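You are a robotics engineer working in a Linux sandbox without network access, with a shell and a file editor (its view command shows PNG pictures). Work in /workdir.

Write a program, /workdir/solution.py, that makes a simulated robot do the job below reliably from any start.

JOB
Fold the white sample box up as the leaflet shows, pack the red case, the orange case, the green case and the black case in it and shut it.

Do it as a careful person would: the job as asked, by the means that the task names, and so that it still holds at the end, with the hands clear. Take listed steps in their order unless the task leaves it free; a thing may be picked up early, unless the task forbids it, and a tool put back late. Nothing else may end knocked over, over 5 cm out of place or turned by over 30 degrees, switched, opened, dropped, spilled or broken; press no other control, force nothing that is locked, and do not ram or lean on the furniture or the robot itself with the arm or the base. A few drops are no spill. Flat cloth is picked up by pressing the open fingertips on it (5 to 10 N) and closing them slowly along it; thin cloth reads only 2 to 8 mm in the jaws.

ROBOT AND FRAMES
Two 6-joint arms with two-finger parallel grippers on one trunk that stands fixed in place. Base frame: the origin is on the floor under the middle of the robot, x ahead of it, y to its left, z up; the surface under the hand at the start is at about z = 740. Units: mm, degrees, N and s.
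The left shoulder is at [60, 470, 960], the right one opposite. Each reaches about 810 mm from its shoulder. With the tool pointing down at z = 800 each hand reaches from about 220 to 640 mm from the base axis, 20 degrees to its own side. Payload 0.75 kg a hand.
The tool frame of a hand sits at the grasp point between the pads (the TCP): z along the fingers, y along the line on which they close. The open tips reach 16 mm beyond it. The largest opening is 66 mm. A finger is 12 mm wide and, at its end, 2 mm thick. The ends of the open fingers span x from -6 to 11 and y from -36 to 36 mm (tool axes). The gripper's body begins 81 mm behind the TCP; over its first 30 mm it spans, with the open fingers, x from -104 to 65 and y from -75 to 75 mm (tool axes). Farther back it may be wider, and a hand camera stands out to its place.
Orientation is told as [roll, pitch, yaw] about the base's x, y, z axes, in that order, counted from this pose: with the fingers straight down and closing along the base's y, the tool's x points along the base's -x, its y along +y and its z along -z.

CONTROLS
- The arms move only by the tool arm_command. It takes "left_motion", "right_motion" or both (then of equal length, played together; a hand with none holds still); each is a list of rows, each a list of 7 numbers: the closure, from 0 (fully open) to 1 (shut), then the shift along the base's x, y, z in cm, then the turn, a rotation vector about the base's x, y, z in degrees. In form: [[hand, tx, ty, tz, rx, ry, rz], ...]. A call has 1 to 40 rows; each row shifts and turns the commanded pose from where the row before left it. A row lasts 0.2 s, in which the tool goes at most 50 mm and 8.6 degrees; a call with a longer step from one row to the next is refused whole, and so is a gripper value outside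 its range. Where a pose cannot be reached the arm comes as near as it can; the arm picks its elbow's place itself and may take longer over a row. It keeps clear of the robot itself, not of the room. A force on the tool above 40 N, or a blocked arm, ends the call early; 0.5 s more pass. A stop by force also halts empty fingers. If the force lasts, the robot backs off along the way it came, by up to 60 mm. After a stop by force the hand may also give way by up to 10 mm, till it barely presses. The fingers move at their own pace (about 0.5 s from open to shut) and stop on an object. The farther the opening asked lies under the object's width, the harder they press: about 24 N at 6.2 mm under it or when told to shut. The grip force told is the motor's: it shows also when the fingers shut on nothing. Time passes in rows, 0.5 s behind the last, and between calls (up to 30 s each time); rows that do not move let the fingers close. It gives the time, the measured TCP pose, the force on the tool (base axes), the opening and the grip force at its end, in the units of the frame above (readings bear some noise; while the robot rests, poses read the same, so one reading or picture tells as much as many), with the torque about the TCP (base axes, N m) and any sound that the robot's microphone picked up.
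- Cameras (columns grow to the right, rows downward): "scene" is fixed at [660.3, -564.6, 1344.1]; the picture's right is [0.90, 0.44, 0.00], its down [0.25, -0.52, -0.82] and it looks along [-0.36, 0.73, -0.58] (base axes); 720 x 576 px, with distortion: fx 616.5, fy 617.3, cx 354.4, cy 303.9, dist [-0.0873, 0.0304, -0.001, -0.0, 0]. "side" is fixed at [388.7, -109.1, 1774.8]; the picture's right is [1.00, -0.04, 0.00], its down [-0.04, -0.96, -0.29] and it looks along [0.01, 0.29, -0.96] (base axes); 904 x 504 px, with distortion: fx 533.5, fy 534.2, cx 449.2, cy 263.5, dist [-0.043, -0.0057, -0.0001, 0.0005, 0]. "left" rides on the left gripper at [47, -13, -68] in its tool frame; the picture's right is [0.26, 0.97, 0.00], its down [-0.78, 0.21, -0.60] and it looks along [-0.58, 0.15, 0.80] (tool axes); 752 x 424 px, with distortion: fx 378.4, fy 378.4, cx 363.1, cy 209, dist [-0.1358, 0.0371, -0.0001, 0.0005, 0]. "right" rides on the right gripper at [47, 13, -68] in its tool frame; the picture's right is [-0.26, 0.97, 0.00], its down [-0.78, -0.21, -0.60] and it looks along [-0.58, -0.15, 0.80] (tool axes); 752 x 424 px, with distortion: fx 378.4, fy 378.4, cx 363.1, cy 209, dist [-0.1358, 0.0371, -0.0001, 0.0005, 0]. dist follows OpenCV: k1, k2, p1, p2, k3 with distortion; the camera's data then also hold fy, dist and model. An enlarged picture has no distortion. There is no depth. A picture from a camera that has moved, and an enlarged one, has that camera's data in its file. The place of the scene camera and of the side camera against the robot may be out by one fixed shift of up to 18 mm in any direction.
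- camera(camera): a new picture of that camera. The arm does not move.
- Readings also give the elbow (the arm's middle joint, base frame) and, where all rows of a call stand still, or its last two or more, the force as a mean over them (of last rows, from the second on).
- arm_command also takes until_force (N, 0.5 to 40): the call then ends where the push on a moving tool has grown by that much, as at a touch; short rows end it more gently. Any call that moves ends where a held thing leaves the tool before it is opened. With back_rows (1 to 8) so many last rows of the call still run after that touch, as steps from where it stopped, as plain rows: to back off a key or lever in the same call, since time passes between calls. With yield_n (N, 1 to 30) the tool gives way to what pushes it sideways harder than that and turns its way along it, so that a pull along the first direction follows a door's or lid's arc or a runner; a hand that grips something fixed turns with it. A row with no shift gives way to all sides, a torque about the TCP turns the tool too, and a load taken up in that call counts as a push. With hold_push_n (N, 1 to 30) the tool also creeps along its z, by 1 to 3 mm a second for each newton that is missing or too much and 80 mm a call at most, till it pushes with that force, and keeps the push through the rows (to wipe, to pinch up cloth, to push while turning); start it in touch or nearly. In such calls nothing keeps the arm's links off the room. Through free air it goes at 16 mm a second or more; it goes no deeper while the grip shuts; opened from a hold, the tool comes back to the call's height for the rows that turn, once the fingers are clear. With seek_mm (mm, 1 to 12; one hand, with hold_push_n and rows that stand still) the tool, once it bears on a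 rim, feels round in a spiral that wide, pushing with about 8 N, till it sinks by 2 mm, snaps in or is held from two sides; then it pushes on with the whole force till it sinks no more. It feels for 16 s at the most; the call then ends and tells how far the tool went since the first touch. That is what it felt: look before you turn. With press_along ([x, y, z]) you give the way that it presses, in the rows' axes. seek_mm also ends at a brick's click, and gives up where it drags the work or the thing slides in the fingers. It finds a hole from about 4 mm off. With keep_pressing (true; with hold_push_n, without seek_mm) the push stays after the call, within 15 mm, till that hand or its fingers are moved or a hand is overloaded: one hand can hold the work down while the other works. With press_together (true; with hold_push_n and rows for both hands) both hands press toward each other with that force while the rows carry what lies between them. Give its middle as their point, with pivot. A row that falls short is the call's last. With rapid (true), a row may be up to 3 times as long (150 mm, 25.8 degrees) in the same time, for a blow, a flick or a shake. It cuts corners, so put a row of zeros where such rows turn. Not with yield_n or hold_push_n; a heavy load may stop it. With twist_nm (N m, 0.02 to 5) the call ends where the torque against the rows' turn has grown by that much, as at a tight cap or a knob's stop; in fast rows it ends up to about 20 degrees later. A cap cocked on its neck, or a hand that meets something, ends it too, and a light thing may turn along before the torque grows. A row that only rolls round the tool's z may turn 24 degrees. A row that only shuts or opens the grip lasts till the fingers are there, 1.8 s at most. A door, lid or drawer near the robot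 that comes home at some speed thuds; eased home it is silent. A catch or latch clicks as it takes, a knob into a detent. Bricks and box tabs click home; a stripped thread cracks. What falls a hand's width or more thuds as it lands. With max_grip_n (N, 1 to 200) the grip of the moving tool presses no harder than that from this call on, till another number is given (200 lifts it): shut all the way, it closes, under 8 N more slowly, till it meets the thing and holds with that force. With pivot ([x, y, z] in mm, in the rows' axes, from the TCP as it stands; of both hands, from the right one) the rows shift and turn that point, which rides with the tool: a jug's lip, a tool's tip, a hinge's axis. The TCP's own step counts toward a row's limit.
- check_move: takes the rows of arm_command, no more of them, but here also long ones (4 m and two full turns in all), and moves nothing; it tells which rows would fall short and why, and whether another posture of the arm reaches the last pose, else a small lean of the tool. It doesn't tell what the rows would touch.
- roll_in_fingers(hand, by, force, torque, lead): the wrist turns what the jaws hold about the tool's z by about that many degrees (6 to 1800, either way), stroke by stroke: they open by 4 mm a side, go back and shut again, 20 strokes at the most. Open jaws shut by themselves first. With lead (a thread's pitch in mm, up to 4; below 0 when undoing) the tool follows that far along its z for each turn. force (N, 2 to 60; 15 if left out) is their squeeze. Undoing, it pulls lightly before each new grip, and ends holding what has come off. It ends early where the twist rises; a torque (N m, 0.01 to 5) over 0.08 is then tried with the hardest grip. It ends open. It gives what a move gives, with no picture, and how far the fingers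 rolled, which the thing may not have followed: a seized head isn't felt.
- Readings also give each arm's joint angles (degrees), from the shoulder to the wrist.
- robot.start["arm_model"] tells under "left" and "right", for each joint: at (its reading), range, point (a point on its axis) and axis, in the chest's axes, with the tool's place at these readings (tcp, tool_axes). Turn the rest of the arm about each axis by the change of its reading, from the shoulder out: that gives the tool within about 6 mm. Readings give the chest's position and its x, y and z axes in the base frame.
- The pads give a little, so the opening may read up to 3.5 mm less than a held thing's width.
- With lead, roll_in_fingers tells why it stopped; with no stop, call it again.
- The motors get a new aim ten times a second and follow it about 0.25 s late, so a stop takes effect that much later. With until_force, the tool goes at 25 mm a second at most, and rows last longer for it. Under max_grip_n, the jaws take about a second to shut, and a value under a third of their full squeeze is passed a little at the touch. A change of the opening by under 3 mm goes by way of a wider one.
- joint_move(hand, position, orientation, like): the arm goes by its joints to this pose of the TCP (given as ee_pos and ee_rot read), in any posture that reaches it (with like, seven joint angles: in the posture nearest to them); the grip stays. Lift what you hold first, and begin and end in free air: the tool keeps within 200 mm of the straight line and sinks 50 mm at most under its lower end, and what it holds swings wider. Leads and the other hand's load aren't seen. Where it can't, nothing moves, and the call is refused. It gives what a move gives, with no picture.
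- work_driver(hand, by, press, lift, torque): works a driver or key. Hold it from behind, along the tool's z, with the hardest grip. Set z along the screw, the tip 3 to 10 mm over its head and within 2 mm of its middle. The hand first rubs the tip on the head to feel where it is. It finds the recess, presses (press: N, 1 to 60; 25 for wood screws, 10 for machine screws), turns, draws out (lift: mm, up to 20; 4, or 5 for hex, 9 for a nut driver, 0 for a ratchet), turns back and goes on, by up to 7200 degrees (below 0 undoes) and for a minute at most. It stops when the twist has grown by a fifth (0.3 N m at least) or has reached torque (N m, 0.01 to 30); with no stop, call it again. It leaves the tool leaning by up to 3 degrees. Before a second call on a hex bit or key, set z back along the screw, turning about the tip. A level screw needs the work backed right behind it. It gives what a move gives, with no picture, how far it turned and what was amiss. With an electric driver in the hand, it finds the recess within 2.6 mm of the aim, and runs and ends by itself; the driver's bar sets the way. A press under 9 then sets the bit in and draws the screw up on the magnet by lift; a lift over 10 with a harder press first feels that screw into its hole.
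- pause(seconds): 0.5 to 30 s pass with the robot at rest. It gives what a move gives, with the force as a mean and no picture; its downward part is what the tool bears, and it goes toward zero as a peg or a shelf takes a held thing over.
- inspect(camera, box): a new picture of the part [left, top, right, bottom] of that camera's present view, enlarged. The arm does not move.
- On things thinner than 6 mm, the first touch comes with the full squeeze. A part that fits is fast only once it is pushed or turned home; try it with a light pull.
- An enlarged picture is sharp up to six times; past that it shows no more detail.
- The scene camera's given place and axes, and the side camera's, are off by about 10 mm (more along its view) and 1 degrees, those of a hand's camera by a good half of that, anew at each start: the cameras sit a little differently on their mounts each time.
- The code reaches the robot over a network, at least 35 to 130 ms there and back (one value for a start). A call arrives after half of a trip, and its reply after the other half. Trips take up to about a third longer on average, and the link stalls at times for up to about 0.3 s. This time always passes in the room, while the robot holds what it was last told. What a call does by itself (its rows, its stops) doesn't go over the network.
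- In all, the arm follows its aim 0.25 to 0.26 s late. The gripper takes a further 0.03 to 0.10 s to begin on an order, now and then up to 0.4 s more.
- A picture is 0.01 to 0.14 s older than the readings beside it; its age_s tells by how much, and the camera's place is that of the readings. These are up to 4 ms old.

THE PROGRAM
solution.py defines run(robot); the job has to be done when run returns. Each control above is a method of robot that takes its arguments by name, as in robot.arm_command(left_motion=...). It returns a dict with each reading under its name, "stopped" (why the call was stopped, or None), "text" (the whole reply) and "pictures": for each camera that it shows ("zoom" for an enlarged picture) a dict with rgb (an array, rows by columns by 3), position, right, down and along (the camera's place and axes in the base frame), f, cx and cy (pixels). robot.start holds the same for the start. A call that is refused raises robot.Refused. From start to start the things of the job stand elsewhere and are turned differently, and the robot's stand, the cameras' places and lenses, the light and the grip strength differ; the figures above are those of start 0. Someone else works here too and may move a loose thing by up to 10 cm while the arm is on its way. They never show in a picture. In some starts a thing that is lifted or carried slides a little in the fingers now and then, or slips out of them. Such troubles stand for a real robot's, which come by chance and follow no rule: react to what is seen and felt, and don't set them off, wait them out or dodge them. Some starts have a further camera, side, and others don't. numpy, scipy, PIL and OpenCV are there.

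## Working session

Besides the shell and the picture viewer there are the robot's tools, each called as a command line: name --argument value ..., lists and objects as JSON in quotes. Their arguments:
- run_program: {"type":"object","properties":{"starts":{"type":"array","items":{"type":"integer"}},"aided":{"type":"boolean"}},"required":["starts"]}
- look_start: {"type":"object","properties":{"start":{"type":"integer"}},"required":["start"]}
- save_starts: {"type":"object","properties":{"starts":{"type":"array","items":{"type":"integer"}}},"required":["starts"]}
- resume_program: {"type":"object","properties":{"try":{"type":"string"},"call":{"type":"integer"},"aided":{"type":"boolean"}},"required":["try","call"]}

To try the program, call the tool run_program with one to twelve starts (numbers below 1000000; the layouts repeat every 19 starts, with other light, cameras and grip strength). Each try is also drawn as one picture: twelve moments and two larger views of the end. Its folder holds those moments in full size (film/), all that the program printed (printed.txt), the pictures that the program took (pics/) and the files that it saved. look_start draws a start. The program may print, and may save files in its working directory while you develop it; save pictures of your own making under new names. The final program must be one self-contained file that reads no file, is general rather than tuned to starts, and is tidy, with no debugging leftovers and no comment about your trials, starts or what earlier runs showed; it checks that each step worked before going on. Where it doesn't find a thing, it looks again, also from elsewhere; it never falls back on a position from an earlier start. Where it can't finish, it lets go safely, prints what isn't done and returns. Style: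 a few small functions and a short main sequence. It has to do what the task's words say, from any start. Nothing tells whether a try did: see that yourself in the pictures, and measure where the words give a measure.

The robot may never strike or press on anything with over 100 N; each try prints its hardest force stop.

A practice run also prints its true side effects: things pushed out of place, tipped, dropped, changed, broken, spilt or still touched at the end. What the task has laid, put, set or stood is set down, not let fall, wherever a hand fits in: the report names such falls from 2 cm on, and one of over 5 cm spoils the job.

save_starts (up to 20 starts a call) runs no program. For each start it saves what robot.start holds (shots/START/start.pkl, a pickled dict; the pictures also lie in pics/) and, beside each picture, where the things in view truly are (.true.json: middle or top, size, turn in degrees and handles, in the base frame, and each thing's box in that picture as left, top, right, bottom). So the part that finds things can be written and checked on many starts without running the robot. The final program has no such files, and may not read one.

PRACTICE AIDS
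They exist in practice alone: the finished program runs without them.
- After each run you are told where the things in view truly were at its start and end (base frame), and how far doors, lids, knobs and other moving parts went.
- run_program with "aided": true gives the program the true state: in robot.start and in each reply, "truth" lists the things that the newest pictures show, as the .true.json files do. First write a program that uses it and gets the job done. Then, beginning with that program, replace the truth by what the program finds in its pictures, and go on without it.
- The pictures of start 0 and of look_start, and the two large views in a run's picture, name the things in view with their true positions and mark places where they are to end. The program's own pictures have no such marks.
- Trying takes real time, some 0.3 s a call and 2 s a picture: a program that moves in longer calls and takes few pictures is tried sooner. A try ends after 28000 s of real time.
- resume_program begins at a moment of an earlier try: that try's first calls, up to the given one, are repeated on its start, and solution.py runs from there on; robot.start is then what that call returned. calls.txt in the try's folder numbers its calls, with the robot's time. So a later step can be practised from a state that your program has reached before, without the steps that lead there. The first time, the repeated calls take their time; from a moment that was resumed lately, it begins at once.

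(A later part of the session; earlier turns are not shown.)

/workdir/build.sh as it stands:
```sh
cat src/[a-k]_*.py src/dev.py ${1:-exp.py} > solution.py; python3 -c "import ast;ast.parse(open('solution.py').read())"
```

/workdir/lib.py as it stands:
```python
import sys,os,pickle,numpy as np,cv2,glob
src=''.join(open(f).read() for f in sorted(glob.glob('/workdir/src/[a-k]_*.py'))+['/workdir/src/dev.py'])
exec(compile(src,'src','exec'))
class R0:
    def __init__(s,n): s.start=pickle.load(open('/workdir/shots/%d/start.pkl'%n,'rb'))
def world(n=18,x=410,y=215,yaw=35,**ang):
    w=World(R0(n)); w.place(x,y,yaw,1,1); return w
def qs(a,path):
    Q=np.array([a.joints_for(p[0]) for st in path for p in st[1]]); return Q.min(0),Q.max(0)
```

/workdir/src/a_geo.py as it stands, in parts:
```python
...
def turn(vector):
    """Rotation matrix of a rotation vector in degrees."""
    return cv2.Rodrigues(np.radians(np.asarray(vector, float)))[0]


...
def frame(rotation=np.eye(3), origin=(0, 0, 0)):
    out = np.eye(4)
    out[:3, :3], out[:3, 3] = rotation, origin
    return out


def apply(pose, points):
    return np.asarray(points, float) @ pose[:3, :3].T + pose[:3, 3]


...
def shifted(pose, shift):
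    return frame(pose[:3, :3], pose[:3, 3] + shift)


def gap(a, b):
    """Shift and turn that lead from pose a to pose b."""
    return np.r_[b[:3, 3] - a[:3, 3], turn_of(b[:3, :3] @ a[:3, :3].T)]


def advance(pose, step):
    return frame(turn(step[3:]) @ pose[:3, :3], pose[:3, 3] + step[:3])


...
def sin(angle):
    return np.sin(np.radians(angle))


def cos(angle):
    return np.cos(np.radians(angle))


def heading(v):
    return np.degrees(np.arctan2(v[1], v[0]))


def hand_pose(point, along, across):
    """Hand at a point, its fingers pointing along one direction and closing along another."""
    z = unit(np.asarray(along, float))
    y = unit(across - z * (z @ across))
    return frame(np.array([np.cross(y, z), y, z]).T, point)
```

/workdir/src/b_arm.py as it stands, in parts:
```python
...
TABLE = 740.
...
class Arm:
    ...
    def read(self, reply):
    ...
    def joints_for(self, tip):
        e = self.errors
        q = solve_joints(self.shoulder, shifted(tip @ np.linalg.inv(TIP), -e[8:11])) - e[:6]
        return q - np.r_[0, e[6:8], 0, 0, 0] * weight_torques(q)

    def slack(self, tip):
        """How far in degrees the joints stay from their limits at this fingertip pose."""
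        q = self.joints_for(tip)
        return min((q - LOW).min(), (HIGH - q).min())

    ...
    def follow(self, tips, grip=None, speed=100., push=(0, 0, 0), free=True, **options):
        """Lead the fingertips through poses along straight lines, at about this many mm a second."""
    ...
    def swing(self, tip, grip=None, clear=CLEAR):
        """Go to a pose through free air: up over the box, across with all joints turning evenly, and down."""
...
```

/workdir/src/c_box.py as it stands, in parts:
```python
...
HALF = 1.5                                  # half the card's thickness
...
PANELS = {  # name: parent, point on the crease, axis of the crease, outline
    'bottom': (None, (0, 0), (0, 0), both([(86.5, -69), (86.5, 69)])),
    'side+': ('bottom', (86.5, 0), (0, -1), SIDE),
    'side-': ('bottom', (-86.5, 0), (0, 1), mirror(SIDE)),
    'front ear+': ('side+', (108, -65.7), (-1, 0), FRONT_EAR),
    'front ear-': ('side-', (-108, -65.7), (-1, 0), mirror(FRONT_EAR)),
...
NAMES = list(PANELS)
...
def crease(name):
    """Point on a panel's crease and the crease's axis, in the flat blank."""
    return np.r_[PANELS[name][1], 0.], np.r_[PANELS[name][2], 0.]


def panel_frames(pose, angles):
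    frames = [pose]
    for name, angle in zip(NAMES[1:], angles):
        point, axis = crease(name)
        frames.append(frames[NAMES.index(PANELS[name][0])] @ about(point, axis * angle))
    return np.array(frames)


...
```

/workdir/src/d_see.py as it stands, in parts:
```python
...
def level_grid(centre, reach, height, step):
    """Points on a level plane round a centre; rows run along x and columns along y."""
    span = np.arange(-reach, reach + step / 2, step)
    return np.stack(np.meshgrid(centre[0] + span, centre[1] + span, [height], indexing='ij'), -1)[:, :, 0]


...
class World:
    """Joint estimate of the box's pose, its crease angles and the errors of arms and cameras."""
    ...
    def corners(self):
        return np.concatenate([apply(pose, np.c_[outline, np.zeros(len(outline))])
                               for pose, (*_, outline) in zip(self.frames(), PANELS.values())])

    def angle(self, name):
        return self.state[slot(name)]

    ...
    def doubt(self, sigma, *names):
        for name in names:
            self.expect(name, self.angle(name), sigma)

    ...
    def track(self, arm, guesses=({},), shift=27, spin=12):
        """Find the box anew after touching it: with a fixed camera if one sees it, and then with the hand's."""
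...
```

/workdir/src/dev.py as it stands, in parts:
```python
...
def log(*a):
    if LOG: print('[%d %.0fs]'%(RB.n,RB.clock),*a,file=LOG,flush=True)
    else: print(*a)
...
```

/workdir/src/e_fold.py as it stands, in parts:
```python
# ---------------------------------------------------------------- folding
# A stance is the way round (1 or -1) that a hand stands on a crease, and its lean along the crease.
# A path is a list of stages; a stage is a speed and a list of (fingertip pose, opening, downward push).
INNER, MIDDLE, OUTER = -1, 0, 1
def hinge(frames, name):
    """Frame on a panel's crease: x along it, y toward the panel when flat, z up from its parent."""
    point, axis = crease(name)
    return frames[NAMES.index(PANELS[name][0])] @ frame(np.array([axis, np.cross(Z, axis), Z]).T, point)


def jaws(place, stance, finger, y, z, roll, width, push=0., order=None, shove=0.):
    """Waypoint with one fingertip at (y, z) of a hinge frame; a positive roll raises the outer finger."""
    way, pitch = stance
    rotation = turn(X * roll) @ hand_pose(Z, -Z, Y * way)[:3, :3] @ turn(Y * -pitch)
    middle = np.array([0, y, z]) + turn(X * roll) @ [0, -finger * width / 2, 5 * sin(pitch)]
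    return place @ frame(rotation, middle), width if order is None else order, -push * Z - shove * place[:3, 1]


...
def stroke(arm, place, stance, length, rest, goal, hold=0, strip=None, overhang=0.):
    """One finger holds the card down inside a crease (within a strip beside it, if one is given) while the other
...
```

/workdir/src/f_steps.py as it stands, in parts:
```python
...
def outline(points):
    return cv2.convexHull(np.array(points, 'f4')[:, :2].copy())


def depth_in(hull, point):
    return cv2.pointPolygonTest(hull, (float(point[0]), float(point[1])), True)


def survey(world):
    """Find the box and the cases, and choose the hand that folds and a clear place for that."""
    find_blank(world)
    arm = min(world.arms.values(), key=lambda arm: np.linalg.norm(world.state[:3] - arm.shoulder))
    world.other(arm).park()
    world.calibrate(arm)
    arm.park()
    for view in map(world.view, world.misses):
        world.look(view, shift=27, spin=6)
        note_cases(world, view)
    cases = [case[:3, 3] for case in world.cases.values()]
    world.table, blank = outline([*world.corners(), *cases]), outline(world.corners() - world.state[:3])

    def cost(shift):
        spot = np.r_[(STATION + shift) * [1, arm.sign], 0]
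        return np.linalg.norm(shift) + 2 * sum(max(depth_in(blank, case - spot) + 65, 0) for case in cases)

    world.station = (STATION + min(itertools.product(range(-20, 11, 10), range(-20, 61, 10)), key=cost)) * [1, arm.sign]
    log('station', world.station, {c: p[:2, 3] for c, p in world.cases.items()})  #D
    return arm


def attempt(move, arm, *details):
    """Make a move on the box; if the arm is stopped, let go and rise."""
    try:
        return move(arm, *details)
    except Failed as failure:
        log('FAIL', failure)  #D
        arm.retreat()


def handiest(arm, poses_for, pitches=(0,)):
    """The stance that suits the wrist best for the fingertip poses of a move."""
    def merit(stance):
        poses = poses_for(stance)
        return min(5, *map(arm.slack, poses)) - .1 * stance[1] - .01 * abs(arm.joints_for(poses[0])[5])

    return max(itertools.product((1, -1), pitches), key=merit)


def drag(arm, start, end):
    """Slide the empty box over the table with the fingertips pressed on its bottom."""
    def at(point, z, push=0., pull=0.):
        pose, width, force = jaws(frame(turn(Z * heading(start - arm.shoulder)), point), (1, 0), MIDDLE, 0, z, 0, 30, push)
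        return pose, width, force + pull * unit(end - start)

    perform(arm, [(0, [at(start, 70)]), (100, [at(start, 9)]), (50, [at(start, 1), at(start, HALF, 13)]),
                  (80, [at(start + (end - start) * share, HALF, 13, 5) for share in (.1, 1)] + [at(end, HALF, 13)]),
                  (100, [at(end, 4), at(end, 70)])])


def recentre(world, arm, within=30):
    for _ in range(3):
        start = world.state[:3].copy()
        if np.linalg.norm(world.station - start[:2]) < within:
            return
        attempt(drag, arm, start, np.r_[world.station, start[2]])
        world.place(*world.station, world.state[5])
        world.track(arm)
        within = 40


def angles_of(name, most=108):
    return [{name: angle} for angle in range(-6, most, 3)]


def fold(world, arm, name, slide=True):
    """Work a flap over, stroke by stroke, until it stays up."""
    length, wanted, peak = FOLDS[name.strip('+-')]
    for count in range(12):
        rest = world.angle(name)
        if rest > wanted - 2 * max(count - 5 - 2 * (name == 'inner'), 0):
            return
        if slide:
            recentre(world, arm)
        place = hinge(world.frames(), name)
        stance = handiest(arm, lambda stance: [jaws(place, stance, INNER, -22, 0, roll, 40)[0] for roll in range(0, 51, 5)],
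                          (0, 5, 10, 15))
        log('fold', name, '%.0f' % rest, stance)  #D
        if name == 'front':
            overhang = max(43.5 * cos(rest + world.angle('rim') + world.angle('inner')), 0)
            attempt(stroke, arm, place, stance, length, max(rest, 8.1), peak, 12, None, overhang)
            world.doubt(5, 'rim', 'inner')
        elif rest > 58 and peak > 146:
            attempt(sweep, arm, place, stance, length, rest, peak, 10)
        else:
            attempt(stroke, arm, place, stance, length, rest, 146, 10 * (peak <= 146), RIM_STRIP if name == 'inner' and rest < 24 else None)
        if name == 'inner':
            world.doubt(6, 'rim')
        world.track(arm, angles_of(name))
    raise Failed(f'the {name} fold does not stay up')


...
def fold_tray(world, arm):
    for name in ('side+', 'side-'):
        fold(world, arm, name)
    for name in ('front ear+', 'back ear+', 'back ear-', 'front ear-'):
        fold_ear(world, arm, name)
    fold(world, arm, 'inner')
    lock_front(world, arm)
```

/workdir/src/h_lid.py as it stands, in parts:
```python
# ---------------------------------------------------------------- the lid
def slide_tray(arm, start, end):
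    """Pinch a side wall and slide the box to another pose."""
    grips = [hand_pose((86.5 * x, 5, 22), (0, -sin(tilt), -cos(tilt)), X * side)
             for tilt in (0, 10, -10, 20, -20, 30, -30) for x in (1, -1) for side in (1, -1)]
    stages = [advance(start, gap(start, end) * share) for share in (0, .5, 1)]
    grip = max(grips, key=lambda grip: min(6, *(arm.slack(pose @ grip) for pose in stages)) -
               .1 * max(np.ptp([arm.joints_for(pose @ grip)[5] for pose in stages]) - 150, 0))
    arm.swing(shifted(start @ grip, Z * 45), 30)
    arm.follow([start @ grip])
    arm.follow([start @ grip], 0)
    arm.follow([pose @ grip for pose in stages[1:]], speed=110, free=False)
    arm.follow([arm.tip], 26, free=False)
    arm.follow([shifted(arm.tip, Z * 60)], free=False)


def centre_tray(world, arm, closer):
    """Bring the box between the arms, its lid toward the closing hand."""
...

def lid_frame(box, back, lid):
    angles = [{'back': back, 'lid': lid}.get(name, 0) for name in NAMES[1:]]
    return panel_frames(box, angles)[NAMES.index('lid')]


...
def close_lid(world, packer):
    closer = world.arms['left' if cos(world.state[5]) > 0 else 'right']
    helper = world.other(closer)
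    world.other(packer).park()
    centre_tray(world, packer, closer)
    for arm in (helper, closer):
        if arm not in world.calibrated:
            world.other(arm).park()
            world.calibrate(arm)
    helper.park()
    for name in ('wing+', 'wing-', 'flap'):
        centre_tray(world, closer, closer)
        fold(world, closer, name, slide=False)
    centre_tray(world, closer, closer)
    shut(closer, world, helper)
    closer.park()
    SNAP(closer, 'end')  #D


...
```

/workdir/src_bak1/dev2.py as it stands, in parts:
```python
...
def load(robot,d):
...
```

View /workdir/v/m.png

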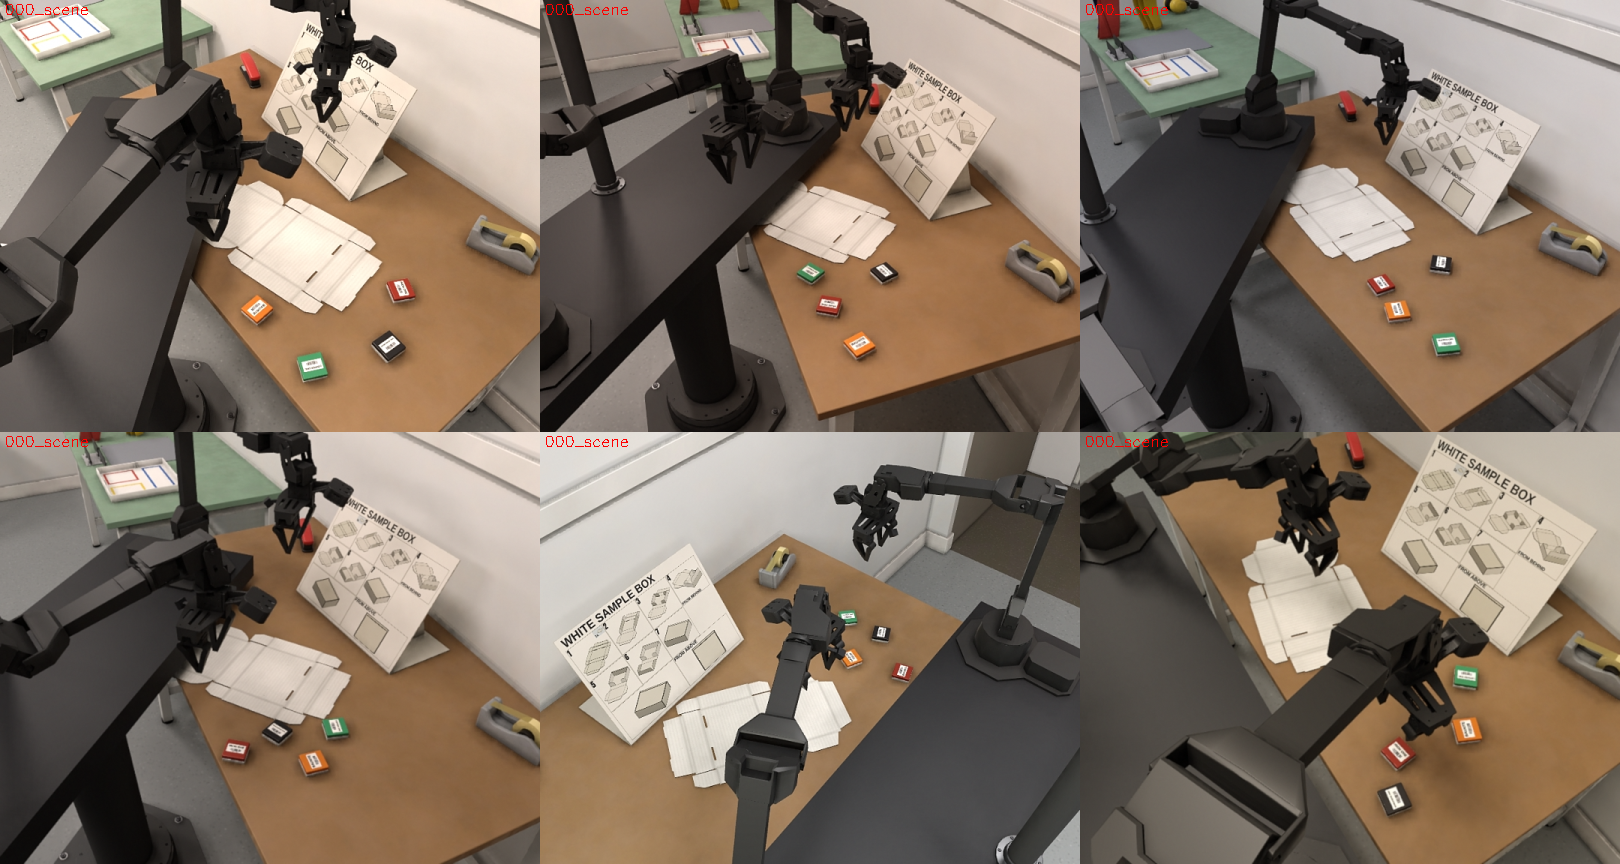

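```bash
cd /workdir && python3 - <<'E'
import re
p='src/e_fold.py'; s=open(p).read()
s=s.replace('''    way, pitch = stance
    rotation = turn(X * roll) @ hand_pose(Z, -Z, Y * way)[:3, :3] @ turn(Y * -pitch)
    middle = np.array([0, y, z]) + turn(X * roll) @ [0, -finger * width / 2, 5 * sin(pitch)]
''','''    rotation = turn(X * roll) @ hand_pose(Z, -Z, Y * stance)[:3, :3]
    middle = np.array([0, y, z]) - finger * width / 2 * np.array([0, cos(roll), sin(roll)])
''').replace("stands on a crease, and its lean along the crease.","stands on a crease.")
open(p,'w').write(s)
p='src/f_steps.py'; s=open(p).read()
a=s.index("def handiest"); b=s.index("def drag")
s=s[:a]+'''def handiest(arm, poses_for):
    """The stance that suits the wrist better for the fingertip poses of a move."""
    def merit(stance):
        poses = poses_for(stance)
        return min(5, *map(arm.slack, poses)) - .01 * abs(arm.joints_for(poses[0])[5])

    return max((1, -1), key=merit)


def rolling(place, stance):
    """Poses that a hand passes through in a stroke."""
    return [jaws(place, stance, INNER, -22, 0, roll, 40)[0] for roll in (0, 30, 40, 45, 50)]


'''+s[b:]
s=s.replace("point), (1, 0), MIDDLE","point), 1, MIDDLE")
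s=re.sub(r"stance = handiest\(arm, lambda stance: \[jaws\(place, stance, INNER.*\n.*\n","stance = handiest(arm, functools.partial(rolling, place))\n",s)
a=s.index("    cases = [case[:3, 3] for case"); b=s.index("def attempt")
s=s[:a]+'''    world.table = outline([*world.corners(), *(case[:3, 3] for case in world.cases.values())])
    world.station = choose_station(world, arm)
    log('station', world.station[:2, 3], {c: p[:2, 3] for c, p in world.cases.items()})  #D
    return arm


'''+s[b:]
s=s.replace("def survey(world):",'''def choose_station(world, arm):
    """A pose for folding, near the blank's own: well within the arm's reach, off the robot and clear of the cases."""
    box = world.box()
    blank, away = outline(apply(np.linalg.inv(box), world.corners())), np.sign(box[0, 0])

    def cost(pose):
        across, along, _ = apply(np.linalg.inv(box), pose[:3, 3])
        cases = [apply(np.linalg.inv(pose), case[:3, 3]) for case in world.cases.values()]
        crowding = sum(max(depth_in(blank, case) + 42, 65 - np.linalg.norm(case[:2] - FINGER_PLACES, axis=1).min(), 0) for case in cases)
        return max(across * away, .3 * abs(across)) + .2 * abs(along) + 1.5 * crowding + 3 * max(380 - pose[0, 3], 0) + \\
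            1.5 * max(np.linalg.norm((pose[:3, 3] - arm.shoulder)[:2]) - 415, 0)

    return min((frame(box[:3, :3], spot) for spot in level_grid((400, 230 * arm.sign), 110, box[2, 3], 10).reshape(-1, 3)), key=cost)


def survey(world):''')
s=re.sub(r"STATION = .*\n","FINGER_PLACES = np.array([(-138, 0), (138, 0), (0, -168)])      # where a finger comes down beside the blank\n",s)
a=s.index("def recentre"); b=s.index("def angles_of")
s=s[:a]+'''def slide(arm, start, end, walls):
    """Pinch one of these side walls and slide the box to another pose."""
    grips = [hand_pose((np.sign(PANELS[wall][1][0]) * 88, 5, 22), (0, -sin(tilt), -cos(tilt)), X * stance)
             for tilt in (0, 10, -10, 20, -20, 30, -30) for wall in walls for stance in (1, -1)]
    stages = [advance(start, gap(start, end) * share) for share in (0, .5, 1)]
    grip = max(grips, key=lambda grip: min(6, *(arm.slack(pose @ grip) for pose in stages)) -
               .1 * max(np.ptp([arm.joints_for(pose @ grip)[5] for pose in stages]) - 150, 0))
    arm.swing(shifted(start @ grip, Z * 45), 32)
    arm.follow([start @ grip])
    arm.follow([start @ grip], 0)
    arm.follow([pose @ grip for pose in stages[1:]], speed=110, free=False)
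    arm.follow([arm.tip], 26, free=False)
    arm.follow([shifted(arm.tip, Z * 60)], free=False)


def bring(world, arm, goal, spin=12):
    """Bring the box to a pose unless it is near it. While it is flat, it is only shifted."""
    for within in (28, 36, 44):
        box, walls = world.box(), [wall for wall in ('side+', 'side-') if world.angle(wall) > 65]
        end = frame((goal if walls else box)[:3, :3], np.r_[goal[:2, 3], box[2, 3]])
        if np.linalg.norm(gap(box, end)[:2]) < within and abs(gap(box, end)[5]) < spin * within / 28:
            return
        log('bring', gap(box, end))  #D
        if walls:
            attempt(slide, arm, box, end, walls)
        else:
            attempt(drag, arm, box[:3, 3], end[:3, 3])
        world.place(*end[:2, 3], heading(end[:, 0]))
        world.doubt(4, *walls)
        world.track(arm)


def stroke_slack(arm, box, name):
    place = hinge(panel_frames(box, np.zeros(len(NAMES) - 1)), name)
    return max(min(map(arm.slack, rolling(place, stance))) for stance in (1, -1))


def bring_for(world, arm, name):
    """Bring the box to its station, turned just so far that the wrist can roll for a stroke on this flap."""
    def cost(pose):
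        return abs(gap(world.station, pose)[5]) + 16 * pose[0, 1] + 20 * max(5 - stroke_slack(arm, pose, name), 0)

    goal = min((world.station @ frame(turn(Z * spin)) for spin in range(-40, 41, 4)), key=cost)
    bring(world, arm, goal, 16 if stroke_slack(arm, world.box(), name) > 0 else 4)


'''+s[b:]
s=s.replace("def fold(world, arm, name, slide=True):","def fold(world, arm, name):").replace("        if slide:\n            recentre(world, arm)\n","        bring_for(world, arm, name)\n")
s=s.replace("        recentre(world, arm)\n        path_for","        bring(world, arm, world.station, 16)\n        path_for").replace("        recentre(world, arm)\n        attempt(roll","        bring_for(world, arm, 'front')\n        attempt(roll")
s=s.replace("    for name in ('side+', 'side-'):\n        fold(","    for name in sorted(('side+', 'side-'), key=lambda name: -min(stroke_slack(arm, world.station, name), 5)):\n        fold(")
open(p,'w').write(s)
p='src/h_lid.py'; s=open(p).read()
a=s.index("def slide_tray"); b=s.index("def lid_frame"); s=s[:a]+s[b:]
s=s.replace("    centre_tray(world, packer, closer)\n","    world.station = frame(turn(Z * (90 - 70 * closer.sign)), (490, 40 * closer.sign, TABLE + HALF))\n    bring(world, packer, world.station)\n")
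s=s.replace("        centre_tray(world, closer, closer)\n        fold(world, closer, name, slide=False)","        fold(world, closer, name)").replace("    centre_tray(world, closer, closer)\n","    bring(world, closer, world.station)\n")
open(p,'w').write(s)
E
sed -i 's/"\$/&/' build.sh; sh build.sh; cat > t5.py <<'E'
from lib import *
import json
for n in range(19):
    w=World(R0(n)); L=w.arms['left']
    th=json.load(open('shots/%d/pics/000_scene.true.json'%n))['things']+json.load(open('shots/%d/pics/000_side.true.json'%n))['things']
    b=[t for t in th if t['name']=='white sample box'][0]; l=([t for t in th if t['name']=='box leaflet']+[dict(yaw=0,centre=(2000,0,0),size=(9,9))])[0]
    P=apply(frame(turn(Z*l['yaw']),l['centre']),[(a*l['size'][0]/2,c*l['size'][1]/2,0) for a,c in((1,1),(1,-1),(-1,-1),(-1,1))]); H=outline(P)
    C=list({tuple(t['centre']):t for t in th if t['name']=='case'}); w.cases={k:frame(origin=c) for k,c in enumerate(C)}
    w.place(*b['centre'][:2],b['yaw']); B0=w.box(); S=w.station=choose_station(w,L); w.place(*S[:2,3],b['yaw']); B=outline(w.corners())
    G=[]
    import lib; lib.bring=lambda w,a,g,s:G.append(heading(g[:,0]))
    for nm in ('side+','side-','inner','front'): bring_for(w,L,nm)
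    print(n,b['centre'][:2],b['yaw'],S[:2,3],'shift',apply(np.linalg.inv(B0),S[:3,3])[:2].round(),'leaf %.0f case %.0f finger %.0f'%(-max(depth_in(H,p) for p in w.corners()),-max(depth_in(B,p) for p in C),min(np.linalg.norm(apply(np.linalg.inv(S),c)[:2]-FINGER_PLACES,axis=1).min() for c in C)),np.round(G))
E
python3 t5.py
```

```text
0 [357.0, 299.0] 34.0 [380. 260.] shift [ -3. -45.] leaf 34 case 59 finger 148 [34. 34. 34. 34.]
1 [389.0, 82.0] -12.0 [380. 210.] shift [-35. 123.] leaf 1495 case 320 finger 364 [-12. -12. -12. -12.]
2 [395.0, 187.0] 58.0 [380. 200.] shift [ 3. 20.] leaf 79 case 60 finger 72 [58. 58. 70. 70.]
3 [343.0, 183.0] 60.0 [380. 200.] shift [ 33. -24.] leaf 1449 case 64 finger 70 [60. 60. 68. 72.]
4 [361.0, 115.0] 35.0 [380. 200.] shift [64. 59.] leaf 1459 case 97 finger 109 [35. 35. 31. 27.]
5 [326.0, 283.0] 58.0 [380. 270.] shift [ 18. -53.] leaf 1459 case 44 finger 125 [58. 58. 82. 82.]
6 [390.0, 14.0] -5.0 [390. 220.] shift [-18. 205.] leaf 1489 case 276 finger 268 [-5. -5. -5. -5.]
7 [393.0, 132.0] 61.0 [380. 200.] shift [53. 44.] leaf 1450 case 92 finger 83 [61. 61. 69. 73.]
8 [315.0, 221.0] 84.0 [380. 240.] shift [ 26. -63.] leaf 1472 case 36 finger 86 [84. 84. 84. 84.]
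9 [348.0, 253.0] 37.0 [380. 240.] shift [ 18. -30.] leaf 75 case 31 finger 62 [37. 37. 33. 29.]
10 [362.0, 224.0] 41.0 [380. 210.] shift [  4. -22.] leaf 100 case 83 finger 108 [41. 41. 33. 29.]
11 [317.0, 136.0] 26.0 [380. 200.] shift [85. 30.] leaf 1464 case 86 finger 88 [26. 26. 26. 26.]
12 [378.0, 245.0] 84.0 [380. 250.] shift [ 5. -1.] leaf 64 case 42 finger 95 [84. 84. 84. 84.]
13 [433.0, 68.0] -3.0 [390. 220.] shift [-51. 150.] leaf 1487 case 294 finger 294 [-3. -3. -3. -3.]
14 [424.0, 57.0] -22.0 [380. 210.] shift [-98. 125.] leaf 1471 case 262 finger 268 [-18. -22. -22. -22.]
15 [459.0, 81.0] 148.0 [380. 210.] shift [135. -68.] leaf 1471 case 231 finger 429 [148. 160. 148. 148.]
16 [431.0, 242.0] 79.0 [410. 260.] shift [14. 24.] leaf 1446 case 76 finger 67 [79. 79. 79. 83.]
17 [448.0, 89.0] 171.0 [390. 220.] shift [  78. -120.] leaf 1490 case 184 finger 408 [171. 171. 171. 171.]
18 [404.0, 214.0] 31.0 [390. 220.] shift [-9. 12.] leaf 1453 case 81 finger 142 [31. 31. 31. 31.]
```

```bash
cd /workdir && (for n in 15 2; do echo "== $n"; G='ERR|FAIL|END|bring' python3 mock.py $n; done > /tmp/a.txt 2>&1 &  for n in 3 5; do echo "== $n"; G='ERR|FAIL|END|bring' python3 mock.py $n; done > /tmp/b.txt 2>&1; wait); cat /tmp/a.txt /tmp/b.txt | cut -c1-220
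```

```text
== 15
[14 18s] bring [-78.2 144.1   0.    0.    0.    0. ]
[62 115s] bring [ 0.  0.  0.  0.  0. 16.]
[376 610s] bring [ 110.  -250.     0.     0.     0.    -3.5]
[538 928s] END
== 2
[120 267s] bring [-6.4 14.1  0.   0.   0.  12. ]
[336 561s] bring [ 110.  -160.     0.     0.     0.   -49.9]
[497 874s] END
== 3
[16 35s] bring [30.8 17.9  0.   0.   0.   0. ]
[166 350s] bring [ 0.  0.  0.  0.  0. 12.]
[317 541s] bring [ 110.  -160.     0.     0.     0.   -50.8]
[478 852s] END
== 5
[16 36s] bring [ 59.9 -35.6   0.    0.    0.    0. ]
[127 275s] bring [ 0.  0.  0.  0.  0. 16.]
[329 553s] bring [ 110. -200.    0.    0.    0.  -54.]
[490 864s] END
```

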